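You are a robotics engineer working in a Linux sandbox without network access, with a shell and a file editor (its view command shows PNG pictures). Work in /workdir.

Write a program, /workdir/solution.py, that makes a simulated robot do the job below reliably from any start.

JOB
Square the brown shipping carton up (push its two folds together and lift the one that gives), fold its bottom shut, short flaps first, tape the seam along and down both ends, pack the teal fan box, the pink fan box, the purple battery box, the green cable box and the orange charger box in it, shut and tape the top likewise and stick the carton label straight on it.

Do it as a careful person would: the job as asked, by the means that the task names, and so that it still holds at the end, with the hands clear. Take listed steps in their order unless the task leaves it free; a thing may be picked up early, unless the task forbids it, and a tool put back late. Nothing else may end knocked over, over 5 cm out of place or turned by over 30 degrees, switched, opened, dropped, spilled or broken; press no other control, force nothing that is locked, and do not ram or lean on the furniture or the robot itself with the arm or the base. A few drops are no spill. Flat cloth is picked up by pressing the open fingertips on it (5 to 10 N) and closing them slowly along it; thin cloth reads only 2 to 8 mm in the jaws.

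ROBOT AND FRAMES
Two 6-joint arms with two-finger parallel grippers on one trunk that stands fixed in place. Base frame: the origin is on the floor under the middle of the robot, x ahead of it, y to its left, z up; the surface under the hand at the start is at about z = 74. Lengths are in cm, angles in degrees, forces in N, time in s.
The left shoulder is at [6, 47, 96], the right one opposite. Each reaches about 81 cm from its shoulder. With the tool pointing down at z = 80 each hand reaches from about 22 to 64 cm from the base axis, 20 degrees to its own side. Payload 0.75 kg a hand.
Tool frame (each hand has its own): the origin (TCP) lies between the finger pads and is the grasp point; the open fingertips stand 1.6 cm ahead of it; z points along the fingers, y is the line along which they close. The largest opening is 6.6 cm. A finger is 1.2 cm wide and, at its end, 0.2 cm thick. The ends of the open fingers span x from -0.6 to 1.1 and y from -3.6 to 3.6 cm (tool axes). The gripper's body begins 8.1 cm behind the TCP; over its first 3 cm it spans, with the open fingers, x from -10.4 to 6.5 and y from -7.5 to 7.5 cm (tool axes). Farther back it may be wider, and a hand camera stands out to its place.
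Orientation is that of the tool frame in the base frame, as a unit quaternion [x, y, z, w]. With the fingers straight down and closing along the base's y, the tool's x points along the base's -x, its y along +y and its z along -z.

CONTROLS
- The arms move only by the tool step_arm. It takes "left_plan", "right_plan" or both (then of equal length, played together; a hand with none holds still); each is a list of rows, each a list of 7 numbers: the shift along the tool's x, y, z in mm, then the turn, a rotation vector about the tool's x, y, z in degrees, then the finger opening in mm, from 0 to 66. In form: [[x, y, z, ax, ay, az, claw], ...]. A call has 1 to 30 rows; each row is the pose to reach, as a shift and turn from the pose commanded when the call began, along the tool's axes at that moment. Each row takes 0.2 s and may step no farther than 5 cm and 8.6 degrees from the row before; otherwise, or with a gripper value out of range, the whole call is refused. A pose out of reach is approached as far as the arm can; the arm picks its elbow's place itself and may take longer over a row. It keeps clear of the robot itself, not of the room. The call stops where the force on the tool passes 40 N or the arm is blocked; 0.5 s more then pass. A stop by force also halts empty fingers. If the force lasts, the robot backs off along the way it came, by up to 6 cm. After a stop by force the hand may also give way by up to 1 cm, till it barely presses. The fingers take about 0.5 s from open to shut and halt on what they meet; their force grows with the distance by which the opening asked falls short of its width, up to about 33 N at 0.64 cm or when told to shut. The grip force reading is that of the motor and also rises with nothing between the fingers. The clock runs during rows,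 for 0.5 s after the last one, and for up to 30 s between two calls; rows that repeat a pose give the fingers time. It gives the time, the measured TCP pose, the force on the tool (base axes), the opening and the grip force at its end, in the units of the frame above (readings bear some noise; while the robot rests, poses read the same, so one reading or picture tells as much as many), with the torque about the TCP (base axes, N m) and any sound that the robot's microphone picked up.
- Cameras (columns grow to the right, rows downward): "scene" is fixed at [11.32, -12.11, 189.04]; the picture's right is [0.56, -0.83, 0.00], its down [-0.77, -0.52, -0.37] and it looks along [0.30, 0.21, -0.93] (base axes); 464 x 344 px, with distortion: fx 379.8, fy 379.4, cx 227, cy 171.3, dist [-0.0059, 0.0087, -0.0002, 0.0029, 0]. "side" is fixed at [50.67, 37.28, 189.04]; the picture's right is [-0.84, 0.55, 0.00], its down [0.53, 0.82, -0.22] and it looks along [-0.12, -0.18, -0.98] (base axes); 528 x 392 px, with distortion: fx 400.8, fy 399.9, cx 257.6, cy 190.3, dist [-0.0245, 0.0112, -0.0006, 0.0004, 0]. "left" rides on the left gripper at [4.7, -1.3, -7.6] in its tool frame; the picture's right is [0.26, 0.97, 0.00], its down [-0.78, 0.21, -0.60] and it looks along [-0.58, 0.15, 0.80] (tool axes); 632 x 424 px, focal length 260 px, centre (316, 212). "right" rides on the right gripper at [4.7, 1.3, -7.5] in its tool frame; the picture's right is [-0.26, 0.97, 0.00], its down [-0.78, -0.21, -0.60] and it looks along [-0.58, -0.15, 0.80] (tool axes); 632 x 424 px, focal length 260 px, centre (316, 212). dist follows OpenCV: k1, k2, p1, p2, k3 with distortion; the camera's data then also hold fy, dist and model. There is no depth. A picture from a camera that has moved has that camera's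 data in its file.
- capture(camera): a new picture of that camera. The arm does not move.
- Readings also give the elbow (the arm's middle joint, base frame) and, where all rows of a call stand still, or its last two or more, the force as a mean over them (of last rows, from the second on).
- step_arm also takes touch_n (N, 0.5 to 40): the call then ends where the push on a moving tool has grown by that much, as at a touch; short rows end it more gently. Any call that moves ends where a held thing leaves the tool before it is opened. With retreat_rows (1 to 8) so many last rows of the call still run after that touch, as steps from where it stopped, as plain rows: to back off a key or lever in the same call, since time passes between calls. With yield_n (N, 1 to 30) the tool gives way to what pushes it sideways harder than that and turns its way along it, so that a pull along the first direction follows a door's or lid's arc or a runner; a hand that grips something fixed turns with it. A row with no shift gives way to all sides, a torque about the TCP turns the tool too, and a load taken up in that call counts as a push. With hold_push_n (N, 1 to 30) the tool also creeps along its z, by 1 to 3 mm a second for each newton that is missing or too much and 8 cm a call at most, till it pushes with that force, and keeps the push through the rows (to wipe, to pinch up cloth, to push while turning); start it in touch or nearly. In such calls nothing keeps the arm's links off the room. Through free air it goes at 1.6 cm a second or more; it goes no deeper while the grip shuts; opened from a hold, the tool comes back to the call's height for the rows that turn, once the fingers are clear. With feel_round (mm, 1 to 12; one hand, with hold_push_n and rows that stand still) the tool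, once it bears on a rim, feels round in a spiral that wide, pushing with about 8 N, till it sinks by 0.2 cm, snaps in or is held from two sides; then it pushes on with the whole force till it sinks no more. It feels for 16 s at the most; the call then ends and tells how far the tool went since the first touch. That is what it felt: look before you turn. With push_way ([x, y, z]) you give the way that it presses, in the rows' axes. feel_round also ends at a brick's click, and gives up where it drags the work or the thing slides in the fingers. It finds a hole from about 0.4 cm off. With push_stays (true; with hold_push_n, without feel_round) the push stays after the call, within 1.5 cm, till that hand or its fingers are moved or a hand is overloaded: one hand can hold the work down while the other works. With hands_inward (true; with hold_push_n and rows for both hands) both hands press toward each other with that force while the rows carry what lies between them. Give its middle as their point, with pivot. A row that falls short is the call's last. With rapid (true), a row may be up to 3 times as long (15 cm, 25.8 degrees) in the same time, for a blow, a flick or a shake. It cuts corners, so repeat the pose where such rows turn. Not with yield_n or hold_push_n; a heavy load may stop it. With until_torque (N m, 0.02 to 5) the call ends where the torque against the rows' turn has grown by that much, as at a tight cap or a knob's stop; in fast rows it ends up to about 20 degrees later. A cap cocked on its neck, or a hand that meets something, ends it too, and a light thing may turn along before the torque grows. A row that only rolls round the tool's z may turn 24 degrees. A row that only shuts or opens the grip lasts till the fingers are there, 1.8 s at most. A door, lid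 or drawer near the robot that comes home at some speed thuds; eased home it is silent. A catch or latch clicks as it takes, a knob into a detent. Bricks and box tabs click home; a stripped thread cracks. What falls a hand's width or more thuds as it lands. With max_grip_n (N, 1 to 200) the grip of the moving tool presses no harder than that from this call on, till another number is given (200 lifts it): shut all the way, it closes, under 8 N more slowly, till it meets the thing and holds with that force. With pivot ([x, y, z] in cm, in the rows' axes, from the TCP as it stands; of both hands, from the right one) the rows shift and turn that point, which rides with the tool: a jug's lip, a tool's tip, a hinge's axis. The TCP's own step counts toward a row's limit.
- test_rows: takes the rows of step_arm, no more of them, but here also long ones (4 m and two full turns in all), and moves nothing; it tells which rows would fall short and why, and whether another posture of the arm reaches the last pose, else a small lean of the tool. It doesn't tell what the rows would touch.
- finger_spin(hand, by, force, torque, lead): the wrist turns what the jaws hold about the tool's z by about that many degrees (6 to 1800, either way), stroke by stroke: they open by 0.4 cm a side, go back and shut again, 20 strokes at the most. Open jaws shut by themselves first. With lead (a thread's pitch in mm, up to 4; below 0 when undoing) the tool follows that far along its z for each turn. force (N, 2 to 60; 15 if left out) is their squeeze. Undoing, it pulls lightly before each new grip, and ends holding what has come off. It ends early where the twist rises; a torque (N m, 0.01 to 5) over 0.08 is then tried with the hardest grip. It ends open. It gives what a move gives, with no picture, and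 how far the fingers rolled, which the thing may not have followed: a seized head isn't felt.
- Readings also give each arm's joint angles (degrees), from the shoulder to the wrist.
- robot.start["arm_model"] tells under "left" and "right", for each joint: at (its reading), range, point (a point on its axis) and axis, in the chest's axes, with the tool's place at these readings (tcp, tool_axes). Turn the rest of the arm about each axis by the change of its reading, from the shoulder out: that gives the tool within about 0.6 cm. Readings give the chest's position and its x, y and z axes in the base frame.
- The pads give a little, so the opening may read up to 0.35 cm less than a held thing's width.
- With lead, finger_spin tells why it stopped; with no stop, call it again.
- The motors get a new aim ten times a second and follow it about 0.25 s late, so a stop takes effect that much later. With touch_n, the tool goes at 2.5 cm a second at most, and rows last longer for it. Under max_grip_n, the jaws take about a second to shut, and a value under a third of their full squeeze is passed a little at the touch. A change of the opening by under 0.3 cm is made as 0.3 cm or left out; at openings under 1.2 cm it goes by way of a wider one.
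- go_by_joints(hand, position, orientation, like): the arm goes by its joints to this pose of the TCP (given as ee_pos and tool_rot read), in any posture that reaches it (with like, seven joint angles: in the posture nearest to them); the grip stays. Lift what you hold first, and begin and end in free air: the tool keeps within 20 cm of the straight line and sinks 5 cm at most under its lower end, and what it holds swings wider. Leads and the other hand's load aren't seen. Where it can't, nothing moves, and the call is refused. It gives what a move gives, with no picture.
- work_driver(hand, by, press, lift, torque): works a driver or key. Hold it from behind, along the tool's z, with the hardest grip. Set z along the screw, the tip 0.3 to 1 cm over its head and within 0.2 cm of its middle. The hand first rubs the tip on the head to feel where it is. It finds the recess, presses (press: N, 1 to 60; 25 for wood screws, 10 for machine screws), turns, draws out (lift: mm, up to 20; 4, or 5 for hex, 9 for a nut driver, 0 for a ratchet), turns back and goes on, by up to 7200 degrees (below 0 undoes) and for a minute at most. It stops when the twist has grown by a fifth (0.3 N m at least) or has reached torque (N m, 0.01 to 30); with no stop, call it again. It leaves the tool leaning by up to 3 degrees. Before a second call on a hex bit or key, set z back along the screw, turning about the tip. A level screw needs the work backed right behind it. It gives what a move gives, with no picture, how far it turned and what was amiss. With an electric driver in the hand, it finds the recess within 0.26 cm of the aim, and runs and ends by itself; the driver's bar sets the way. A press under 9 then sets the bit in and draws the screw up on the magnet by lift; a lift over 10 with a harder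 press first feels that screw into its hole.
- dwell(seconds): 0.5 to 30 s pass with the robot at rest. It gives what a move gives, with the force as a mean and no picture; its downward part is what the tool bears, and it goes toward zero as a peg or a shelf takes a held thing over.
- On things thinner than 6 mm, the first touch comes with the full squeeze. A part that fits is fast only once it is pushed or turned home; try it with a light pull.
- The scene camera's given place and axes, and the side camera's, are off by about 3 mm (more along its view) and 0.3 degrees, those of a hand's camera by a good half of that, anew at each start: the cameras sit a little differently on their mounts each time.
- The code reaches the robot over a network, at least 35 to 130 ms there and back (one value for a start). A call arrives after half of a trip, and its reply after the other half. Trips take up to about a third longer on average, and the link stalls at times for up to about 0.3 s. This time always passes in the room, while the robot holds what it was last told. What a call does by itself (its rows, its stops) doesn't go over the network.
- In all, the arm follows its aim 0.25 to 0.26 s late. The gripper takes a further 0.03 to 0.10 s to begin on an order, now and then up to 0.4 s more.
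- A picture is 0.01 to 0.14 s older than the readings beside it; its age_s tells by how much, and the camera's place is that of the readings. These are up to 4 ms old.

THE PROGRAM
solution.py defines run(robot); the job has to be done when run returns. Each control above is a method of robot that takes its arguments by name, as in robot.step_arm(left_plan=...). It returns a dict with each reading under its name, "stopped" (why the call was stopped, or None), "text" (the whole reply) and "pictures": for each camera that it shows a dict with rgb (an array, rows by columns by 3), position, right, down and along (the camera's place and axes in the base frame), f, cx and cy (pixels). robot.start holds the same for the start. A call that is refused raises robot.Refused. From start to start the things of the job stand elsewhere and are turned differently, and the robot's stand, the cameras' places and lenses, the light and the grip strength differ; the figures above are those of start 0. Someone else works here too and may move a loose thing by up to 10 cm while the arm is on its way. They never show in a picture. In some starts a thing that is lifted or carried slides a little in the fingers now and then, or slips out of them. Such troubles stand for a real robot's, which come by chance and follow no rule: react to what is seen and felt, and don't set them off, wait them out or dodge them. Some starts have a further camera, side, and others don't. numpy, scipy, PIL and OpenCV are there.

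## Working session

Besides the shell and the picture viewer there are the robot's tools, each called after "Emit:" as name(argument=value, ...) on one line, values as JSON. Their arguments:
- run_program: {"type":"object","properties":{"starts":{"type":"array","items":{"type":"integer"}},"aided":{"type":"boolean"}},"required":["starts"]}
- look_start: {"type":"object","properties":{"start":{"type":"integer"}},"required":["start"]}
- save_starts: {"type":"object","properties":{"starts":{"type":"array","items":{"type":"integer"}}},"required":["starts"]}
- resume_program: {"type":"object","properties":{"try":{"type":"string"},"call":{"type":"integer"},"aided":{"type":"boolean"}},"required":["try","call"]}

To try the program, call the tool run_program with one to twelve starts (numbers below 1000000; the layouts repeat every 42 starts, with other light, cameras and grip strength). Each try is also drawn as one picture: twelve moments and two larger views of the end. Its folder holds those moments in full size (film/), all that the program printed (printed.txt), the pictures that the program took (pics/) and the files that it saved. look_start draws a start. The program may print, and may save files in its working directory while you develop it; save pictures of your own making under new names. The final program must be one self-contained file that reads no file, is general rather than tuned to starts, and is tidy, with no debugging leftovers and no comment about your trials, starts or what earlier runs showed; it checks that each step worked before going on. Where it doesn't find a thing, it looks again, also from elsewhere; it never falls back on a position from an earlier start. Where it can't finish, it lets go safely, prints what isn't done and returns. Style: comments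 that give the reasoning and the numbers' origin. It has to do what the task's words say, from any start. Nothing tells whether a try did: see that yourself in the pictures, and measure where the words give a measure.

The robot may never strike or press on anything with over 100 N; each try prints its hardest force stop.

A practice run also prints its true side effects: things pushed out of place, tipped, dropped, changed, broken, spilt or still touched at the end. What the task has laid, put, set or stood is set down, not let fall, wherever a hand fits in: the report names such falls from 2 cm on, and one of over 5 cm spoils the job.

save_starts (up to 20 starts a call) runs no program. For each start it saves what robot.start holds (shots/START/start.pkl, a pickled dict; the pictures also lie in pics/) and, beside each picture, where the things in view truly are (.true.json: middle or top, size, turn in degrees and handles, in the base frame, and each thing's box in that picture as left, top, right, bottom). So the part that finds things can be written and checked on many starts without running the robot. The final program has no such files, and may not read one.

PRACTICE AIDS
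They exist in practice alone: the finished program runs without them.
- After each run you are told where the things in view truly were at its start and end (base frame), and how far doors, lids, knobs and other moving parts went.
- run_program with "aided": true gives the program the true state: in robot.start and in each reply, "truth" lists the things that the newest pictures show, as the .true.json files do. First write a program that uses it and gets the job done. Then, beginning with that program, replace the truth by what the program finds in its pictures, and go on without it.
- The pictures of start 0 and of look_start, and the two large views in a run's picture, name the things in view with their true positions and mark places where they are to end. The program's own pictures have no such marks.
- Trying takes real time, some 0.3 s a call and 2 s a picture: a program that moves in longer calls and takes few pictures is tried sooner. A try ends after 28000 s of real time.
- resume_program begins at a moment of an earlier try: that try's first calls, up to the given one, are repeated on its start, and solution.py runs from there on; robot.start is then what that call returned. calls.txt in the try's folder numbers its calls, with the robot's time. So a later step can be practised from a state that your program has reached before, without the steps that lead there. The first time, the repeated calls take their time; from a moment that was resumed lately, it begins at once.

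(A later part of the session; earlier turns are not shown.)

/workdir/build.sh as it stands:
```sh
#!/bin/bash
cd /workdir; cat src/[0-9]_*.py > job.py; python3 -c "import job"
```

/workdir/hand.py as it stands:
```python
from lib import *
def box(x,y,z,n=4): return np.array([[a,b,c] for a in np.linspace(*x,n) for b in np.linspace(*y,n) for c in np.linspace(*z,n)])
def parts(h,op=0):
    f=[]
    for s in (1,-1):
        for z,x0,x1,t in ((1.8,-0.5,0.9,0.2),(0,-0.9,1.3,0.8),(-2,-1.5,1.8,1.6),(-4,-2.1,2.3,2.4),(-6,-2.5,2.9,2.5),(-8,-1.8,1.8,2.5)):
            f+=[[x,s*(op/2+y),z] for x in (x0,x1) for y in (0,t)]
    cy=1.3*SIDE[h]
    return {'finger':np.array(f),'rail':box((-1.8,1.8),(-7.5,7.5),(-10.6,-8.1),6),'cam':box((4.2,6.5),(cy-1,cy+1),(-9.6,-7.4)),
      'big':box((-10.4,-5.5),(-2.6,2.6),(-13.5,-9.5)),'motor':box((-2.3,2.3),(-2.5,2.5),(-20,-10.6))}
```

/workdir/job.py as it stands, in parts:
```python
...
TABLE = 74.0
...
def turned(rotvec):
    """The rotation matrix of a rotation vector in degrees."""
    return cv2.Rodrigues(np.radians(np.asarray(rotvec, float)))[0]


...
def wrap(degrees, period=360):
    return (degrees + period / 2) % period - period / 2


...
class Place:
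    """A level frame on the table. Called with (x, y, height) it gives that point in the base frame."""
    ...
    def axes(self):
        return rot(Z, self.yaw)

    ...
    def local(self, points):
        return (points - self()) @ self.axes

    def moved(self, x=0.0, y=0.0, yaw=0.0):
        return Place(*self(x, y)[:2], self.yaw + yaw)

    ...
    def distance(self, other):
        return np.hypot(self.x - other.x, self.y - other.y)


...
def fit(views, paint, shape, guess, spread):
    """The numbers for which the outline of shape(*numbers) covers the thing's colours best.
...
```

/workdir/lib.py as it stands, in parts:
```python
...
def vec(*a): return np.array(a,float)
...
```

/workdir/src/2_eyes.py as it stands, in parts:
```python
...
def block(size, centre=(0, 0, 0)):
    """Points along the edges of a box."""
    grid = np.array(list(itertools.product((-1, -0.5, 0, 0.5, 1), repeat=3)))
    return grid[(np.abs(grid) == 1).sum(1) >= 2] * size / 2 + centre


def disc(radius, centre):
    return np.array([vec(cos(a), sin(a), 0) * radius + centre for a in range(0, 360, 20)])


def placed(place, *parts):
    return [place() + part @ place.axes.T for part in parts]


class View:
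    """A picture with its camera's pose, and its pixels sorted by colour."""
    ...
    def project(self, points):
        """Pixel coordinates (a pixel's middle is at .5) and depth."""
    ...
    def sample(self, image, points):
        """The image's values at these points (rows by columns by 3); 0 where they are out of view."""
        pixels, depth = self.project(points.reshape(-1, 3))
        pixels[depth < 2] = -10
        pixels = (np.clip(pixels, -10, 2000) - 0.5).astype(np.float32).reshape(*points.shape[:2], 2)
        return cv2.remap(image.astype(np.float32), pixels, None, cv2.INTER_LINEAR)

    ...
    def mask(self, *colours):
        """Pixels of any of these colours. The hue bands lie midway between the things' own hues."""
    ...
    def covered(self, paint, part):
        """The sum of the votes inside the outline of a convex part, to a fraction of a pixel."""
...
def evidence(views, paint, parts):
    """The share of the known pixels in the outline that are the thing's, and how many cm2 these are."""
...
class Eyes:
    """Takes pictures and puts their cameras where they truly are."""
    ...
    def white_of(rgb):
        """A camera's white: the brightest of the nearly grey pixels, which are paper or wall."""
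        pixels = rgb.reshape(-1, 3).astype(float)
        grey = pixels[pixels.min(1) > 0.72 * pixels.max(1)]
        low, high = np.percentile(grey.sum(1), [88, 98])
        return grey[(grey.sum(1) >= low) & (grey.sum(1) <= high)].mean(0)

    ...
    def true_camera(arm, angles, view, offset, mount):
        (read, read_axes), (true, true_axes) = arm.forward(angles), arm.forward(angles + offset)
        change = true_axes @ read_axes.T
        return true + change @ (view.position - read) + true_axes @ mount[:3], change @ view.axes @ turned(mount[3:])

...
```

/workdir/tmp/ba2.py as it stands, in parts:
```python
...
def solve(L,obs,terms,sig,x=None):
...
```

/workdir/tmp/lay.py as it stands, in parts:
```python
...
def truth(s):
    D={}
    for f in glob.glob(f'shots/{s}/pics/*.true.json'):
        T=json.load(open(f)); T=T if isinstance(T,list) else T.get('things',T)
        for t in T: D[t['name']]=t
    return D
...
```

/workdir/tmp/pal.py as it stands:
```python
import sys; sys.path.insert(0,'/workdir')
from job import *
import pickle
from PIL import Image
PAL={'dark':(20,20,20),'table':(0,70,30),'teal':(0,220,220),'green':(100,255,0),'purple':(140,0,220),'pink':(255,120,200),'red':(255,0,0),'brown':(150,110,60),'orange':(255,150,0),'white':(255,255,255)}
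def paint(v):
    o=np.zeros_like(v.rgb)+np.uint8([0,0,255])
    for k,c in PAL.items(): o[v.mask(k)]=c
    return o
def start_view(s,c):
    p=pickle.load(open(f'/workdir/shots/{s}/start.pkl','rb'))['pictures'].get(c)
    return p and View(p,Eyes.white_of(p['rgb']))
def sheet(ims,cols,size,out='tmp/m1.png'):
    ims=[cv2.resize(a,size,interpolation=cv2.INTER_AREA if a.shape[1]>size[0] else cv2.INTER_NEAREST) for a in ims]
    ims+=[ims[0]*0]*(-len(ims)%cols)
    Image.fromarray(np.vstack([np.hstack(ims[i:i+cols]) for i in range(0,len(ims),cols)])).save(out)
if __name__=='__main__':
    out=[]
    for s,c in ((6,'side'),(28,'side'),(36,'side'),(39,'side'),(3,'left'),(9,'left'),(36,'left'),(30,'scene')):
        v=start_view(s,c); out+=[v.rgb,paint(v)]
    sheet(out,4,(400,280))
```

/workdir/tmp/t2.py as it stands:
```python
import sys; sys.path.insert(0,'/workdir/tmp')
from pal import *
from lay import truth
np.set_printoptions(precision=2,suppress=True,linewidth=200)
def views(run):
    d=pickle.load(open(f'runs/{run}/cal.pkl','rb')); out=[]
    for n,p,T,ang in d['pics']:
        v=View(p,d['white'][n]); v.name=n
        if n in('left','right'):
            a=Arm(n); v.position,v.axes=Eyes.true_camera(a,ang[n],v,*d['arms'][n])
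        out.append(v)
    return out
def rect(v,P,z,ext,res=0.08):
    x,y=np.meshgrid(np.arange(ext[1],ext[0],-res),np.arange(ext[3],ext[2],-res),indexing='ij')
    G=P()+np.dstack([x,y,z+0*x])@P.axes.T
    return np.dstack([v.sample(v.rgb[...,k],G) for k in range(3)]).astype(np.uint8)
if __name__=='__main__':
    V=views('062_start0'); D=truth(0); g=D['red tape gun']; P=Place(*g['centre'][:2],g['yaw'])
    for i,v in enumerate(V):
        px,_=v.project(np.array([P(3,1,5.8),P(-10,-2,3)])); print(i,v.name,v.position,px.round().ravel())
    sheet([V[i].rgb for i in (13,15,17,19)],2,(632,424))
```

View /workdir/tmp/m1.png

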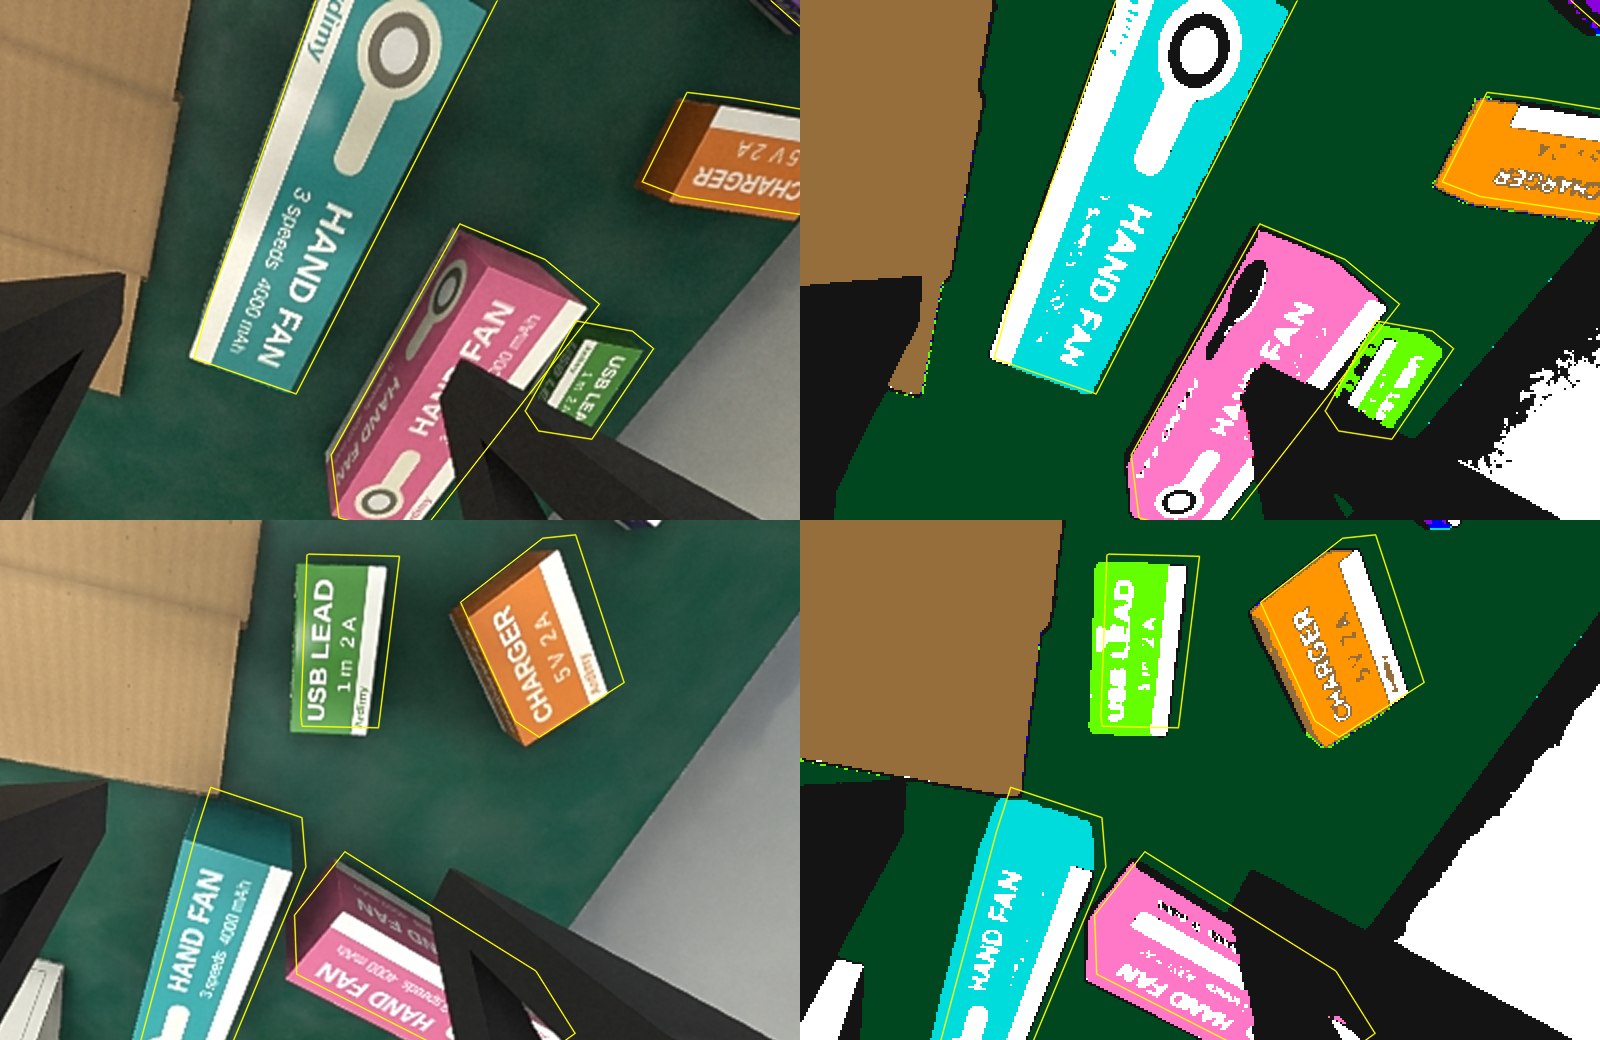

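```bash
cd /workdir; cat > tmp/t3.py <<'P'
import sys; sys.path.insert(0,'/workdir/tmp')
from t2 import *
import copy
for s in (0,13):
    V=views(f'062_start{s}'); D=truth(s)
    d=pickle.load(open(f'runs/062_start{s}/cal.pkl','rb')); print(d['arms'])
    M=[]
    for n in D:
        if n.endswith(' box'):
            g=D[n]; P=Place(*g['centre'][:2],g['yaw']); sz=vec(*g['size'])
            M.append((((n.split()[0],'white'),('table',)),placed(P,block(sz,(0,0,sz[2]/2)))[0]))
    g=D['brown shipping carton']; P=Place(*g['centre'][:2],g['yaw']+90).moved(0,-9)
    for i in (12,14):
        v=V[i]; p0,A0=v.position.copy(),v.axes.copy()
        def cost(x):
            v.position=p0+x[:3]; v.axes=turned(x[3:])@A0
            return -sum(v.covered(*m) for m in M)
        x=np.zeros(6)
        for k in range(4): x=minimize(cost,x,method='Nelder-Mead',options=dict(initial_simplex=np.vstack([x,x+0.4*np.eye(6)]),xatol=.003,fatol=1)).x
        print(s,i,p0,x)
P
python3 tmp/t3.py; cat tmp/cal_prog.py | head -30; ls runs/061_start13 | head -20
```

```text
{'left': (array([ 0.04,  0.33, -0.06,  1.06, -0.66, -3.3 ]), array([ 0.04, -0.18,  0.15,  0.16, -0.  ,  0.03])), 'right': (array([-1.2 ,  0.12,  0.36,  2.51,  0.73, -0.79]), array([ 0.06, -0.16,  0.1 ,  0.03, -0.09, -0.05]))}
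0 12 [ 25.12  43.67 114.19] [-0.15  0.08  0.18 -0.02  0.17  0.51]
0 14 [ 33.22  34.59 104.89] [-0.4  -0.04  0.07  0.33 -0.37  0.4 ]
{'left': (array([-0.19,  0.  ,  0.2 ,  2.01, -2.23,  2.28]), array([ 0.02,  0.04, -0.04,  0.09,  0.  , -0.02])), 'right': (array([-1.42,  0.17, -0.19,  2.22,  1.54,  1.35]), array([ 0.29,  0.1 , -0.01,  0.12,  0.06,  0.05]))}
13 12 [ 25.18  43.86 114.5 ] [-0.89  0.57 -0.51 -0.34 -0.6   0.56]
13 14 [ 33.3   34.93 105.05] [-0.45  0.39 -0.19  0.13 -0.03  0.56]
import sys
sys.path.insert(0,'/workdir')
from exp import *
from hand import parts
def clear(h,q):
    e,w,p,R=fk(h,q,True); P=np.vstack(list(parts(h,6.6).values()))@R.T+p
    return P[:,2].min()>85 and w[2]>92 and P[:,0].max()<56 and (P[P[:,0]<20,2]>90).all()
def run(robot):
    b=Bot(robot); b.quiet=True
    rng=np.random.default_rng(1); out=[]
    T=[t for t in b.truth if 'centre' in t and ('box' in t['name'] or 'label' in t['name'] or 'back' in t['name'])]
    pts=np.array([t['centre'] for t in T])
    park={h:ik(h,vec(26,-SIDE[h]*50,112),DOWN)[0] for h in SIDE}
    swing(b,**{h:(park[h],66) for h in SIDE})
    for h in SIDE:
        C,o=cam_axes(h); q0=park[h]
        for k in range(26):
            while True:
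                p=vec(rng.uniform(22,48),-SIDE[h]*rng.uniform(-8,50),rng.uniform(88,108))
                R=rot(Z,rng.uniform(0,360)); R=rot(R@X,rng.uniform(0,75))@rot(Z,rng.uniform(-170,170))@DOWN
                s=ik(h,p,R)
                if not s or margin(s[0])<8 or s[0][4]<20 or s[0][2]<15: continue
                d=(pts-(p+R@o))@R@C; uv=d[:,:2]/d[:,2:]*260
                ok=(d[:,2]>0)&(d[:,2]<55)&(np.abs(uv[:,0])<270)&(uv[:,1]>-180)&(uv[:,1]<0)
                if ok.sum()<(4 if h=='left' else 3): continue
                if all(clear(h,q0+(s[0]-q0)*t) for t in np.linspace(0,1,15)): break
            q0=s[0]; swing(b,hold=1,**{h:(q0,66)})
            pic=b.shot(h)[h]
            out.append({'h':h,'q':b.q(h),'qc':q0,'pose':b.pose(h),'pic':pic,'truth':b.truth})
        swing(b,**{h:(park[h],66)})
cal.pkl
calls.txt
film
film.png
log.pkl
pics
printed.txt
solution.py
```

```bash
cd /workdir; cat tmp/ba2.py | head -70; ls -la tmp/*.pkl
```

```text
import sys; sys.path.insert(0,'/workdir'); sys.path.insert(0,'/workdir/tmp')
from lib import *
from scipy.optimize import least_squares
def grav(h,q):
    """torque shapes (N m) for unit masses at elbow, wrist, hand"""
    s=SIDE[h]; e,w,p,Rt=fk(h,q,True); J=jac(h,q); ax=J[3:].T; pt=[shoulder(h),shoulder(h),e,w,w,w]
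    hand=w+Rt@vec(-1.0,0,9)
    M=[((shoulder(h)+e)/2,0.8,2),((e+w)/2,0.8,4),(hand,0.9,6)]
    return np.array([sum(np.cross((c-pt[j])/100,-Z*m*9.81)@ax[j] for c,m,n in M if j<n) for j in range(6)])
def cams(L,x,terms):
    P=[];Rs=[]
    for l in L:
        h=l['h']; y=x.reshape(2,-1,6)[0 if h=='left' else 1]; q=l['q']; 
        dq=sum(y[2+i]*f(l) for i,f in enumerate(terms))
        p0,R0=fk(h,q); p1,R1=fk(h,q+dq); D=R1@R0.T
        c=l['pic']; C=D@np.column_stack([c['right'],c['down'],c['along']])
        P.append(p1+D@(c['position']-p0)+R1@y[0]); Rs.append(C@Rot.from_rotvec(np.radians(y[1])).as_matrix())
    return np.array(P),np.array(Rs)
def solve(L,obs,terms,sig,x=None):
    k=obs[:,0].astype(int); i=obs[:,1].astype(int); f=np.array([l['pic']['f'] for l in L])[i]
    uv=(obs[:,2:]-[316,212])/f[:,None]; loc=np.c_[uv,np.ones(len(uv))]; loc/=np.linalg.norm(loc,axis=1)[:,None]
    S=np.tile(np.concatenate([[0.2]*6 if 0 else [0.2,0.2,0.2,1e-3,1e-3,1e-3],[0.2,0.2,0.2,1e-3,1e-3,1e-3]]+[np.ones(6)*s for s in sig]),2)
    w=np.ones(len(k))
    def err(x):
        y=x.reshape(2,-1,6).copy(); 
        P,R=cams3(y); d=np.einsum('nij,nj->ni',R[i],loc); A=(np.eye(3)-d[:,:,None]*d[:,None,:])*w[:,None,None]
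        M=np.zeros((k.max()+1,3,3)); v=np.zeros((k.max()+1,3)); np.add.at(M,k,A); np.add.at(v,k,np.einsum('nij,nj->ni',A,P[i]))
        X3=np.linalg.solve(M+1e-9*np.eye(3),v[...,None])[...,0]
        c=np.einsum('nji,nj->ni',R[i],X3[k]-P[i]); return (c[:,:2]/np.maximum(c[:,2:],3)-uv)*f[:,None],X3,c[:,2]
    def cams3(y):
        P=[];Rs=[]
        for l in L:
            h=l['h']; z=y[0 if h=='left' else 1]; q=l['q']
            dq=sum(z[2+j]*l['t'][j] for j in range(len(terms)))
            p0,R0=l['fk']; p1,R1=fk(h,q+dq); D=R1@R0.T
            c=l['pic']; C=D@np.column_stack([c['right'],c['down'],c['along']])
            P.append(p1+D@(c['position']-p0)+R1@z[0,:3]); Rs.append(C@Rot.from_rotvec(np.radians(z[1,:3])).as_matrix())
        return np.array(P),np.array(Rs)
    for l in L: l['t']=[t(l) for t in terms]; l['fk']=fk(l['h'],l['q'])
    x=np.zeros(len(S)) if x is None else np.concatenate([x,np.zeros((2,len(S)//12-x.shape[1],6))],1).ravel()
    fresh=not x.any()
    def proj(x,X3):
        P,R=cams3(x.reshape(2,-1,6)); c=np.einsum('nji,nj->ni',R[i],X3[k]-P[i]); z=np.maximum(c[:,2:],3)
        Jp=(R[i].transpose(0,2,1)[:,:2]-(c[:,:2]/z)[:,:,None]*R[i][:,None,:,2])/z[:,:,None]*f[:,None,None]
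        return (c[:,:2]/z-uv)*f[:,None],Jp
    for it,sc in enumerate((25,15,10,6,4,3,2,2,1.5,1,1,1,1,1) if fresh else (2,1.5,1,1,1,1)):
        w=np.ones(len(k))
        for _ in range(5): e,X3,dep=err(x); w=1/(1+(e**2).sum(1)/sc**2)**2+1e-6
        e,Jp=proj(x,X3); good=(X3[k,2]>70)&(X3[k,2]<108)&(dep>8)&(dep<90)
        W=good/(1+(e**2).sum(1)/sc**2)**2/(sc*0.5)**2
        cnt=np.bincount(k,W*(sc*0.5)**2); W=W*(cnt[k]>1.5)
        Jc=np.stack([(proj(x+1e-3*np.eye(len(x))[j],X3)[0]-e)/1e-3 for j in range(len(x))],2)
        n=k.max()+1; V=np.zeros((n,3,3)); B=np.zeros((n,3,len(x))); g=np.zeros((n,3))
        np.add.at(V,k,np.einsum('n,nai,naj->nij',W,Jp,Jp)); np.add.at(B,k,np.einsum('n,nai,naj->nij',W,Jp,Jc)); np.add.at(g,k,np.einsum('n,nai,na->ni',W,Jp,e))
        Vi=np.linalg.inv(V+1e-6*np.eye(3)); J2=(Jc*np.sqrt(W)[:,None,None]).reshape(-1,len(x))
        H=J2.T@J2-np.einsum('nia,nib->ab',B,Vi@B)+np.diag(1/S**2)
        G_=np.einsum('n,nai,na->i',W,Jc,e)-np.einsum('nia,ni->a',B,(Vi@g[...,None])[...,0])+x/S**2
        x=x-np.linalg.solve(H,G_)
    n=np.linalg.norm(e,axis=1)
    return x.reshape(2,-1,6),np.sqrt(np.diag(np.linalg.inv(H))).reshape(2,-1,6),np.percentile(n,[50,80]),X3,[np.median(n[i==j]) if (i==j).any() else 0 for j in range(len(L))]
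one=lambda l:np.ones(6)
G=lambda l:grav(l['h'],l['q'])
SG=lambda l:np.tanh(grav(l['h'],l['q'])/0.05)
DIR=lambda l:np.sign(l['qc']-l['q'])
if __name__=='__main__':
    for s in (0,13,5):
        L,obs=pickle.load(open(f'tmp/tr{s}.pkl','rb')); x=None
        for name,terms,sig in (('off',[one],[3]),('off+G',[one,G],[3,1]),('off+G+sg',[one,G,SG],[3,1,0.5]),('all',[one,G,SG,DIR],[3,1,0.5,0.3])):
            x,sd,pc,X3,per=solve(L,obs,terms,sig,x); print(s,name,pc)
            if name in('off','off+G+sg'):
-rw-r--r-- 1 agent agent     28 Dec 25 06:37 tmp/calA.pkl
-rw-r--r-- 1 agent agent 271501 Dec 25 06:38 tmp/tr0.pkl
-rw-r--r-- 1 agent agent 303295 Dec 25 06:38 tmp/tr13.pkl
-rw-r--r-- 1 agent agent 296553 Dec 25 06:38 tmp/tr5.pkl
```

```bash
cd /workdir; cat > tmp/t4.py <<'P'
import sys; sys.path.insert(0,'/workdir/tmp')
import ba2
from t2 import *
for s in (0,13,5):
    L,obs=pickle.load(open(f'tmp/tr{s}.pkl','rb'))
    x,sd,pc,X3,per=ba2.solve(L,obs,[ba2.one],[3]); print(s,pc,'L',x[0].ravel()[[0,1,2,6,7,8,12,13,14,15,16,17]],'R',x[1].ravel()[[0,1,2,6,7,8,12,13,14,15,16,17]])
    z=X3[:,2]; m=(abs(z-74)<1.5); h,e=np.histogram(z[m],30); print('  z peaks',[(round(e[i]+.05,2),h[i]) for i in np.argsort(-h)[:4]])
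    V={'left':[],'right':[]}; D=truth(s)
    for l in L:
        y=x[0 if l['h']=='left' else 1]; v=View(l['pic'],Eyes.white_of(l['pic']['rgb'])); a=Arm(l['h'])
        v.position,v.axes=Eyes.true_camera(a,l['q'],v,y[2],np.r_[y[0,:3],y[1,:3]]); V[l['h']].append(v)
        for t in l['truth']: D.setdefault(t['name'],t)
    for h in V:
        w=np.median([v.white for v in V[h]],axis=0)
        for v in V[h]: v.white=w
    for n in D:
        if n.endswith(' box') or n=='carton label':
            g=D[n]; P=Place(*g['centre'][:2],g['yaw']); sz=vec(*g['size']); lab='label' in n
            pa=(('white',),('table',)) if lab else ((n.split()[0],),('table',))
            vs=[v for v in V['right' if lab else 'left'] if v.axes[2,2]<-0.5]
            print('  ',n,P.x,P.y,fit(vs,pa,lambda x,y,z,a:placed(Place(P.x+x,P.y+y,P.yaw+a),block(sz,(0,0,g['centre'][2]-74+z))),(0,0,0,0),(1,1,1,4)))
P
python3 tmp/t4.py
```

```text
0 [0.43 1.92] L [ 0.1  -0.21  0.05  0.15  0.05  0.07 -0.09  0.51 -0.15  1.13 -0.72 -3.23] R [ 0.08 -0.07  0.03 -0.04 -0.19 -0.13 -1.24  0.23  0.33  2.48  0.8  -0.97]
  z peaks [(np.float64(75.14), np.int64(9)), (np.float64(74.75), np.int64(7)), (np.float64(74.36), np.int64(5)), (np.float64(74.56), np.int64(5))]Traceback (most recent call last):
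  File "/workdir/tmp/t4.py", line 10, in <module>
    y=x[0 if l['h']=='left' else 1]; v=View(l['pic'],Eyes.white_of(l['pic']['rgb'])); a=Arm(l['h'])
                                                                   ~~~~~~~~^^^^^^^
KeyError: 'rgb'
```

```bash
cd /workdir; sed -i "s|    V={'left':\[\],'right':\[\]}; D=truth(s)|    V={'left':[],'right':[]}; D=truth(s); L=pickle.load(open(f'runs/061_start{s}/cal.pkl','rb'))|; s|^    z=X3.*||" tmp/t4.py; python3 tmp/t4.py
```

```text
0 [0.43 1.92] L [ 0.1  -0.21  0.05  0.15  0.05  0.07 -0.09  0.51 -0.15  1.13 -0.72 -3.23] R [ 0.08 -0.07  0.03 -0.04 -0.19 -0.13 -1.24  0.23  0.33  2.48  0.8  -0.97]Traceback (most recent call last):
  File "/workdir/tmp/t4.py", line 10, in <module>
    y=x[0 if l['h']=='left' else 1]; v=View(l['pic'],Eyes.white_of(l['pic']['rgb'])); a=Arm(l['h'])
             ~^^^^^
KeyError: 'h'
```

```bash
cd /workdir; python3 -c "
import pickle; L=pickle.load(open('runs/061_start0/cal.pkl','rb')); print(type(L),len(L),[list(l) for l in (L[0],L[1],L[-1])])"; sed -i "s|L=pickle.load(open(f'runs/061_start{s}/cal.pkl','rb'))|L=[l for l in pickle.load(open(f'runs/061_start{s}/cal.pkl','rb')) if 'q' in l]|" tmp/t4.py;  python3 tmp/t4.py
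```

```text
<class 'list'> 54 [['h', 'q', 'qc', 'pose', 'pic', 'truth'], ['h', 'q', 'qc', 'pose', 'pic', 'truth'], ['fixed', 'truth']]
0 [0.43 1.92] L [ 0.1  -0.21  0.05  0.15  0.05  0.07 -0.09  0.51 -0.15  1.13 -0.72 -3.23] R [ 0.08 -0.07  0.03 -0.04 -0.19 -0.13 -1.24  0.23  0.33  2.48  0.8  -0.97]
   teal fan box 38.7 37.8 [ 0.21 -0.12 -0.04 -0.43]
   pink fan box 48.0 48.9 [ 0.21 -0.3  -0.15 -0.62]
   purple battery box 23.4 54.9 [ 0.34 -0.14 -0.04 -0.69]
   green cable box 45.5 59.1 [ 0.27 -0.19 -0.1  -0.28]
   orange charger box 31.3 58.6 [ 0.36 -0.24 -0.   -0.09]
   carton label 45.5 -39.3 [-0.56 -0.02 -0.16 -0.48]
13 [0.36 1.59] L [ 0.    0.14  0.05  0.12 -0.08 -0.1  -0.19  0.09  0.09  1.99 -2.2   2.15] R [ 0.29  0.08 -0.01  0.15  0.05  0.04 -1.49  0.12 -0.18  2.22  1.55  1.3 ]
   teal fan box 54.3 35.9 [ 0.54 -0.62 -0.05 -0.54]
   pink fan box 52.5 50.7 [ 0.71 -0.58 -0.03 -0.19]
   purple battery box 24.6 47.3 [ 0.59 -0.26  0.05 -0.07]
   green cable box 35.6 38.8 [ 0.56 -0.44  0.   -0.86]
   orange charger box 32.9 48.0 [ 0.73 -0.42 -0.01 -0.34]
   carton label 59.6 -34.6 [-1.33  0.11  0.67 -1.16]
5 [0.42 2.38] L [ 0.09  0.05  0.23 -0.07  0.03 -0.01 -0.18  0.2  -0.38  0.77  1.75  0.31] R [-0.31 -0.06  0.12 -0.11 -0.09 -0.04 -1.19 -0.21  0.35  2.94  1.86  2.47]
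   teal fan box 55.5 41.6 [-0.47 -0.03  0.13  0.25]
   pink fan box 33.2 44.3 [-0.45 -0.05  0.25  0.2 ]
   purple battery box 51.7 30.7 [-0.53 -0.01  0.22 -0.62]
   green cable box 28.0 53.7 [-0.54 -0.14  0.36 -0.6 ]
   orange charger box 45.2 53.6 [-0.5  -0.09  0.14  0.1 ]
   carton label 49.5 -39.0 [-1.04 -0.02  0.32  0.35]
```

```bash
cd /workdir; cat > tmp/t4.py <<'P'
import sys; sys.path.insert(0,'/workdir/tmp')
import ba2
from t2 import *
for s in (0,13,5):
    L,obs=pickle.load(open(f'tmp/tr{s}.pkl','rb'))
    x,sd,pc,X3,per=ba2.solve(L,obs,[ba2.one],[3])
    V={'left':[],'right':[]}; D=truth(s); L=[l for l in pickle.load(open(f'runs/061_start{s}/cal.pkl','rb')) if 'q' in l]
    for l in L:
        y=x[0 if l['h']=='left' else 1]; v=View(l['pic'],Eyes.white_of(l['pic']['rgb'])); a=Arm(l['h'])
        v.position,v.axes=Eyes.true_camera(a,l['q'],v,y[2],np.r_[y[0,:3],y[1,:3]]); V[l['h']].append(v)
        for t in l['truth']: D.setdefault(t['name'],t)
    for h in V:
        w=np.median([v.white for v in V[h]],axis=0)
        for v in V[h]: v.white=w
    g=D.get('red tape gun')
    if not g: continue
    P=Place(*g['centre'][:2],g['yaw']); H=[v for v in V['right'] if v.axes[2,2]<-0.4]; pa=(('red',),('table','brown','white')); print(P)
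    print('hub',fit(H,pa,lambda u,v,r,z:placed(P,disc(r,(u,v,z))),(3.1,.85,3.7,5.6),(1,1,1,1)))
    print('roll',fit(H,(('red','brown'),('table','white')),lambda u,v,r,z:placed(P,np.r_[disc(r,(u,v,z)),disc(r,(u,v,.5))]),(3.1,.85,5.4,5.6),(1,1,.5,1)))
    print('handle',fit(H,pa,lambda a,b,v,w,lo,hi:placed(P,block(vec(b-a,w,hi-lo),((a+b)/2,v,(lo+hi)/2))),(-15.3,-3.2,-1.8,2.3,1.4,4.4),(1,1,1,1,1,1)))
    if s==0: best=sorted(H,key=lambda v:np.linalg.norm(v.project(P(5,0,3)[None])[0]-[316,110]))[:4]; sheet([rect(v,P,5.3,(-17,18,-9,9),0.05) for v in best],4,(360,700))
P
python3 tmp/t4.py
```

```text
Place(x=39.1, y=-21.9, yaw=2.0)
hub [3.35 0.85 3.67 5.09]
roll [-0.09  2.82  5.52 19.07]
handle [-15.62  -2.6   -1.73   2.22   1.33   4.07]
Place(x=39.1, y=-28.4, yaw=11.0)
hub [3.43 0.75 3.68 5.26]
roll [3.42 0.72 5.5  5.52]
handle [-15.56  -2.51  -1.94   2.08   1.38   4.23]
Place(x=40.4, y=-26.1, yaw=10.0)
hub [2.99 1.15 3.66 5.41]
roll [2.94 1.19 5.44 6.68]
handle [-15.98  -2.94  -1.52   2.12   1.55   4.31]
```

```bash
cd /workdir; cat > src/3_things.py <<'P'


# ---------------------------------------------------------------------------------------------
# The things. Sizes are measured on them; each has its own frame, with heights above the table.
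# ---------------------------------------------------------------------------------------------

def table_grid(height):
    """Points a cm apart over the part of the table that the hands reach."""
    x, y = np.meshgrid(np.arange(14.0, 76), np.arange(-56.0, 70), indexing="ij")
    return np.dstack([x, y, np.full_like(x, TABLE + height)])


@dataclass(frozen=True)
class Thing:
    name: str
    paint: tuple        # its colours, and those that show where it is not
    parts: tuple        # its coloured parts, each a convex cloud of points
    patch: float        # half the width of the first part, by which it is sought
    area: float         # cm2 of its colours that a clear view shows at least
    period: float = 180

    def shape(self, x, y, yaw):
        return placed(Place(x, y, yaw), *self.parts)

    def refine(self, views, guess, spread=(2, 2, 8)):
        """Its place near the guess, or None if what is there does not look like it."""
        x, y, yaw = fit(views, self.paint, self.shape, (guess.x, guess.y, guess.yaw), spread)
        share, area = evidence(views, self.paint, self.shape(x, y, yaw))
        return Place(x, y, wrap(yaw, self.period)) if share > 0.75 and area > self.area else None

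    def search(self, views, allowed=lambda points: True):
        """Its place anywhere on the table. Steep views count most, as low ones smear it along their line."""
        middle = self.parts[0].mean(0)
        grid = table_grid(middle[2])
        seen = sum(view.sample(view.mask(*self.paint[0]), grid) * view.axes[2, 2] ** 2 for view in views)
        spots = cv2.GaussianBlur(seen, (0, 0), self.patch) - cv2.GaussianBlur(seen, (0, 0), 2 * self.patch)
        spots *= allowed(grid)
        for _ in range(3):
            spot = grid[np.unravel_index(spots.argmax(), spots.shape)]
            guesses = [Place(*spot[:2], yaw).moved(*-middle[:2]) for yaw in np.arange(0, self.period, 6)]
            guess = max(guesses, key=lambda g: sum(view.covered(self.paint, part) for view in views
                                                   for part in placed(g, *self.parts)))
            place = self.refine(views, guess, (1 + self.patch, 1 + self.patch, 15))
            if place:
                return place
            spots[np.linalg.norm(grid - spot, axis=2) < 2 * self.patch] = 0
        return None


def standing(size):
    return block(vec(*size), (0, 0, size[2] / 2))


FAN, SMALL, CHARGER = (18.4, 5.9, 6.6), (7.2, 4.0, 2.4), (7.0, 4.2, 3.4)
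SIZES = dict(teal=FAN, pink=FAN, purple=SMALL, green=SMALL, orange=CHARGER)
BOXES = {colour: Thing(colour + " box", ((colour,), ("table",)), (standing(size),), size[1] / 2,
                       0.25 * size[0] * size[1]) for colour, size in SIZES.items()}

CARD = ("brown",), ("table", "white")
FLAT_CARTON = Thing("flat carton", CARD, (standing((28.4, 42.7, 1.1)),), 10, 400)

# The tape gun lies on its side, x from the handle to the nose; its roll's hub and its handle are red.
GUN = Thing("tape gun", (("red",), ("table", "brown", "white")),
            (disc(3.7, (3.63, 0.85, 5.3)), block(vec(13.0, 2.15, 2.85), (-8.85, -1.8, 2.85))), 3, 35, 360)

LABEL_SIZE, LABEL_HEIGHT = vec(11.4, 7.6, 0), 7.5
LABEL = Thing("label", (("white",), ("table", "dark")), (block(LABEL_SIZE, (0, 0, LABEL_HEIGHT)),), 3, 40)
P
./build.sh; cat > tmp/t5.py <<'P'
import sys; sys.path.insert(0,'/workdir/tmp')
from t2 import *
import time
from multiprocessing import Pool
def one(s):
    D=truth(s); V=[start_view(s,c) for c in('scene','side')]; out={}; msg=''
    t0=time.time()
    flat=FLAT_CARTON.search(V); gun=GUN.search(V)
    clear=lambda P:(np.abs(flat.local(P)[...,:2])>[14.5,21.5]).any(-1)&(P[...,1]>0)
    out={'flat':flat,'gun':gun,'label':LABEL.search(V,lambda P:P[...,1]<-20)}
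    for c,T in BOXES.items(): out[c]=T.search(V,clear)
    for k,p in out.items():
        t=[t for n,t in D.items() if n=={'flat':'brown shipping carton','gun':'red tape gun','label':'carton label'}.get(k) or n.startswith(k)]
        if p is None: msg+=f' {k}:NONE'; continue
        if not t: continue
        q=Place(*t[0]['centre'][:2],t[0]['yaw']+(90 if k in('flat','label') else 0))
        if k=='flat': q=q.moved(0,-9)
        if p.distance(q)>1.6 or abs(wrap(p.yaw-q.yaw,180))>7: msg+=f' {k}:{p.x-q.x:.1f},{p.y-q.y:.1f},{wrap(p.yaw-q.yaw,180):.0f}'
    G=table_grid(0); tab=np.max([v.sample(v.mask('table'),G) for v in V],axis=0)
    out['edge']=G[np.argmax(tab.mean(1)>0.2),0,0]
    v=min(V,key=lambda v:v.axes[2,2]); w=cv2.blur(v.sample(v.mask('white'),G),(9,3))[:,41:82]>0.6; w[:30]=0
    out['leaf']=G[np.argmax(w.any(1)),0,0] if w.any() else 76
    return s,out,msg,time.time()-t0
if __name__=='__main__':
    R=Pool(2).map(one,range(62)); pickle.dump({s:o for s,o,_,_ in R},open('tmp/layouts.pkl','wb'))
    for s,o,m,t in R:
        if m: print(s,m)
    print(np.mean([r[3] for r in R]))
    f=lambda p:'-' if p is None else f'{p.x:.0f},{p.y:.0f},{p.yaw:.0f}'
    for s,o,_,_ in R[:42]: print(f"{s}: e{o['edge']:.0f} l{o['leaf']:.0f} F{f(o['flat'])} G{f(o['gun'])} L{f(o['label'])}",end=' | ' if s%2==0 else '\n')
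P
OMP_NUM_THREADS=1 python3 tmp/t5.py
```

```text
3  purple:-0.6,1.0,-15
5  orange:0.5,-0.2,12
9  orange:24.6,-41.5,-34
14  green:-0.4,-1.1,-53
18  green:-0.4,-0.8,8
20  green:NONE
21  pink:3.9,-1.4,40
24  green:0.2,0.7,-12
27  orange:0.0,-0.1,7
30  orange:-1.5,-1.0,24
31  green:-0.7,-0.5,11
33  orange:43.0,-37.6,15
38  green:0.4,1.9,-39
49  orange:29.7,-45.1,-19
50  purple:0.8,0.3,-30
51  teal:1.2,1.3,-7 pink:5.3,-1.9,-83
54  green:-0.4,0.2,9
57  pink:-1.4,-1.4,-17
0.43377036048519996
0: e17 l60 F40,9,-3 G39,-22,3 L46,-40,22 | 1: e29 l66 F44,1,-5 G62,-26,4 L58,-41,-0
2: e20 l66 F39,5,0 G41,-26,10 L50,-39,-0 | 3: e19 l66 F39,5,-0 G40,-25,9 L49,-39,-0
4: e20 l61 F34,5,0 G18,-33,-172 L45,-39,-0 | 5: e19 l67 F39,5,0 G40,-26,10 L50,-39,1
6: e16 l61 F28,9,8 G40,-22,3 L41,-39,9 | 7: e20 l65 F42,3,5 G47,-24,3 L51,-40,-11
8: e19 l66 F39,5,0 G40,-26,10 L49,-39,1 | 9: e19 l60 F38,2,-23 G49,-28,-4 L50,-41,13
10: e20 l64 F40,7,-12 G40,-30,23 L62,-30,-3 | 11: e19 l65 F40,7,-10 G45,-23,2 L61,-38,2
12: e20 l66 F39,5,1 G40,-26,10 L50,-39,-0 | 13: e20 l61 F32,13,5 G39,-28,11 L60,-34,-6
14: e19 l65 F37,7,7 G46,-18,-2 L39,-35,0 | 15: e19 l60 F37,3,0 G47,-26,-2 L38,-42,-31
16: e20 l68 F36,7,-5 G40,-24,-8 L62,-27,-6 | 17: e19 l57 F35,3,-4 G48,-28,-0 L58,-41,-7
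18: e19 l64 F32,3,3 G40,-26,15 L61,-37,1 | 19: e20 l63 F35,3,19 G46,-24,7 L44,-44,-33
20: e20 l65 F44,6,0 G41,-26,7 L48,-43,11 | 21: e19 l66 F39,10,0 G40,-21,11 L50,-34,-1
22: e19 l66 F39,5,0 G41,-26,10 L50,-39,0 | 23: e19 l66 F42,3,-0 G38,-26,4 L61,-25,4
24: e19 l66 F39,5,-0 G41,-26,11 L50,-39,0 | 25: e25 l69 F39,4,6 G48,-26,10 L58,-41,-24
26: e20 l63 F42,3,-6 G38,-26,-1 L46,-42,7 | 27: e19 l65 F31,8,6 G43,-19,21 L42,-39,-15
28: e19 l57 F41,7,23 G43,-20,-2 L40,-41,35 | 29: e25 l69 F42,12,5 G47,-16,11 L49,-32,-11
30: e29 l73 F52,15,-6 G52,-16,-8 L50,-30,-31 | 31: e25 l65 F39,4,-8 G51,-25,-2 L50,-43,-11
32: e25 l66 F42,4,2 G48,-27,4 L45,-44,18 | 33: e20 l59 F40,0,-2 G39,-28,6 L61,-34,16
34: e20 l66 F39,5,1 G41,-26,10 L50,-39,-1 | 35: e17 l61 F34,5,-0 G35,-26,11 L45,-39,-1
36: e19 l61 F42,6,4 G35,-26,10 L45,-39,0 | 37: e29 l69 F40,3,5 G49,-26,7 L52,-45,28
38: e25 l71 F45,5,1 G46,-26,11 L55,-39,0 | 39: e19 l64 F32,3,10 G38,-26,4 L62,-37,-32
40: e19 l66 F39,5,-0 G40,-25,10 L49,-39,-0 | 41: e30 l76 F49,5,-0 G50,-26,11 L60,-39,-0
```

```bash
cd /workdir; for r in 011_start0 012_start14 013_start13 014_start13 015_start13 016_start13 017_start13 018_start13; do echo "=== $r"; sed -n '4,$p' runs/$r/solution.py | cut -c1-200; done | head -150
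```

```text
=== 011_start0
def run(robot):
    b=Bot(robot)
    # look at the right hand with the left camera
    pl,Rl=look_pose('left',vec(35,28,97),vec(35,-2,97),down=Z)
    b.move(right=([35,-4,92],DOWN,66),left=(pl,Rl,66)); b.shot('left',name='hand0')
    b.move(right=([35,-4,92],rot(Z,90)@DOWN,66)); b.shot('left',name='hand1')
    b.move(right=([35,-4,92],rot(Z,90)@DOWN,0),hold=3); b.shot('left',name='hand2')
    b.move(right=([35,-14,92],DOWN,66),left=([38,33,95],DOWN,66))
    c=b.thing('shipping carton') or {'centre':[40.9,17.8,74.2],'yaw':-93}
    C=rot(Z,c['yaw']+90); o=vec(*c['centre'][:2],74)
    def P(x,y,z): return o+C@vec(x,y,z)
    def hand(h,y,z,tilt):
        s=SIDE[h]
        R=C@rot(X,s*tilt)@rot(Z,s*90)@DOWN
        return P(0,y,z)-1.6*R[:,2],R,60
    b.move(right=hand('right',-32,10,0),left=hand('left',14.3,10,0))
    b.move(right=hand('right',-32,0,0),left=hand('left',14.3,0,0),step=1.5)
    b.shot('side','left','right',name='a'); b.flaps()
    b.move(right=hand('right',-30.5,0,0),left=hand('left',12.5,0,0),step=0.4)
    b.shot('side',name='b'); b.flaps()
    b.move(right=hand('right',-29.5,0,0),left=hand('left',11.5,0,0),step=0.4)
    b.shot('side',name='c'); b.flaps()
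    for th in (10,20,35,50,70,90):
        a=np.radians(th)
        b.move(right=hand('right',-12.5-18*np.cos(a)+1.2,18*np.sin(a),th*0.6),left=hand('left',11.5,0,max(0,th-20)*0.55),step=0.7,turn=4)
        b.shot('side',name=f't{th}'); b.flaps()
    b.shot('scene','left','right',name='sq')
    p,R=b.cmd['right']
    b.move(right=(p-8*Y,R),step=0.7)
    b.shot('side',name='rel'); b.flaps()
    b.dwell(3); b.flaps()
=== 012_start14
def run(robot):
    b=Bot(robot)
    b.move(right=([35,-18,92],DOWN,0),left=([35,33,95],DOWN,0))
    b.shot('scene','side'); 
    c={'centre':[35.4,16.1,74.2],'yaw':-83}
    for t in robot.start['truth']+b.truth:
        if t['name']=='brown shipping carton': c=t
    print(c)
    C=rot(Z,c['yaw']+90); o=vec(*c['centre'][:2],74)
    def P(x,y,z): return o+C@vec(x,y,z)
    def hand(h,y,z,tilt):
        s=SIDE[h]
        R=C@rot(X,s*tilt)@DOWN
        return P(0,y,z)-1.8*R[:,2],R,0
    T=20
    b.move(right=hand('right',-32,8,T),left=hand('left',14.3,8,T))
    b.move(right=hand('right',-32,0,T),left=hand('left',14.3,0,T),step=1.5)
    b.shot('side','left','right',name='a'); b.flaps()
    want={'right':hand('right',-30.7,0.0,T),'left':hand('left',12.7,0.0,T)}
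    b.move(**want,step=0.4)
    # servo everything but the push direction
    ey=C@Y
    for k in range(14):
        g={}
        if k>=3: want['right']=hand('right',-30.7,min(3,(k-2)*1.0),T)
        for h in SIDE:
            p,R=b.pose(h); pc,Rc=b.cmd[h]
            e=want[h][0]-p; e-=ey*(e@ey)
            if h=='left' and k>0: e[2]=min(e[2],0)*0.5
            g[h]=(pc+0.8*e+ey*SIDE[h]*0.5,rot(rotvec(want[h][1]@R.T)+1e-6,0.8*np.linalg.norm(rotvec(want[h][1]@R.T)))@Rc,0)
        b.move(**g,step=0.6,hold=1)
        b.shot('side'); b.flaps()
        w=b.thing('left wall') or b.thing('right wall')
        if b.last['stopped'] or (w and w['now']>12): break
    b.shot('side','scene','left','right',name='sq')
=== 013_start13
def run(robot):
    b=Bot(robot)
    c={'centre':[31.8,21.4,74.2],'yaw':-85}
    for t in robot.start['truth']:
        if t['name']=='brown shipping carton': c=t
    print(c)
    C=rot(Z,c['yaw']+90); o=vec(*c['centre'][:2],74)
    def P(x,y,z): return o+C@vec(x,y,z)
    def hand(h,y,z,tilt,x=0):
        s=SIDE[h]
        R=C@rot(X,s*tilt)@DOWN
        return P(x,y,z)-1.8*R[:,2],R,0
    T=32
    b.move(right=([32,-14,95],DOWN,0),left=([32,36,100],DOWN,0))
    b.move(right=hand('right',-32.2,6,T),left=hand('left',13.8,6,T))
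    b.move(right=hand('right',-32.2,-1.2,T),left=hand('left',13.8,-1.2,T),step=1.0,hold=2)
    z0={h:b.pose(h)[0][2]-hand(h,0,0,T)[0][2] for h in SIDE}
    print('table',z0)
    b.shot('side','left','right',name='a'); b.flaps()
    H={'left':0.35,'right':0.95}
    want={'right':hand('right',-31.6,z0['right']+H['right'],T),'left':hand('left',13.4,z0['left']+H['left'],T)}
    b.move(**want); servo(b,want,n=4)
    print('want',want['left'][0],want['right'][0])
    ey=C@Y
    want={'right':hand('right',-30.3,z0['right']+H['right'],T),'left':hand('left',12.3,z0['left']+H['left'],T)}
    servo(b,want,n=1,step=0.3)
    b.shot('side','left','right',name='b'); b.flaps()
    for k in range(14):
        if k>=2: want['right']=hand('right',-30.3,z0['right']+H['right']+min(2,(k-1)*0.7),T)
        servo(b,want,n=1,free={h:ey for h in SIDE},push={h:ey*SIDE[h]*0.5 for h in SIDE},hold=1)
        b.shot('side'); b.flaps()
        w=b.thing('left wall') or b.thing('right wall')
        if b.last['stopped'] or (w and w['now']>12): break
    b.shot('side','scene','left','right',name='sq')
=== 014_start13
def run(robot):
    b=Bot(robot)
    c={'centre':[31.7,21.4,74.2],'yaw':-85}
    C=rot(Z,c['yaw']+90); o=vec(*c['centre'][:2],74)
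    def P(x,y,z): return o+C@vec(x,y,z)
    def hand(h,y,z,tilt,x=0):
        s=SIDE[h]
        R=C@rot(X,s*tilt)@DOWN
        return P(x,y,z)-1.8*R[:,2],R,0
    T=12
    b.quiet=True
    b.move(right=([32,-14,95],DOWN,0),left=([32,36,100],DOWN,0))
    b.move(right=hand('right',-32.2,6,T),left=hand('left',13.8,6,T))
    b.move(right=hand('right',-32.2,-0.8,T),left=hand('left',13.8,-0.4,T),step=1.0,hold=2)
    z0={h:b.pose(h)[0][2]-hand(h,0,0,T)[0][2] for h in SIDE}
    print('table',z0)
    ey=C@Y
    want={'right':hand('right',-30.0,z0['right'],T),'left':hand('left',12.0,z0['left'],T)}
    b.quiet=False
    b.move(**want,step=0.4)
    b.shot('scene','left','right',name='b'); b.flaps()
    for k in range(16):
        if k>=2: want['right']=hand('right',-30.3,z0['right']+min(1.5,(k-1)*0.5),T)
        want['left'][0][2]=b.pose('left')[0][2]+np.clip((b.force('left')[2]-3)*0.03,-0.1,0.3)
        fl=b.force('left')@ey
        servo(b,want,n=1,free={'right':ey},push={'right':ey*0.6},hold=1,gain=0.8)
        b.shot('scene'); b.flaps()
        w=b.angle()
        if b.last['stopped'] or (w and w>12): break
    b.shot('side','scene','left','right',name='sq')
=== 015_start13
def run(robot):
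    b=Bot(robot)
    c={'centre':[31.7,21.4,74.2],'yaw':-85}
    C=rot(Z,c['yaw']+90); o=vec(*c['centre'][:2],74)
    def P(x,y,z): return o+C@vec(x,y,z)
    def hand(h,y,z,tilt,x=0,F=None):
        s=SIDE[h]
        R=C@rot(X,s*tilt)@DOWN
        p=P(x,y,z)-1.8*R[:,2]
        if F is not None: p,R=loaded(h,p,R,C@F,b.q(h))
        return p,R,0
    T=12
    b.quiet=True
    b.move(right=([32,-14,95],DOWN,0),left=([32,36,100],DOWN,0))
    b.move(right=hand('right',-32.2,6,T),left=hand('left',13.8,6,T))
```

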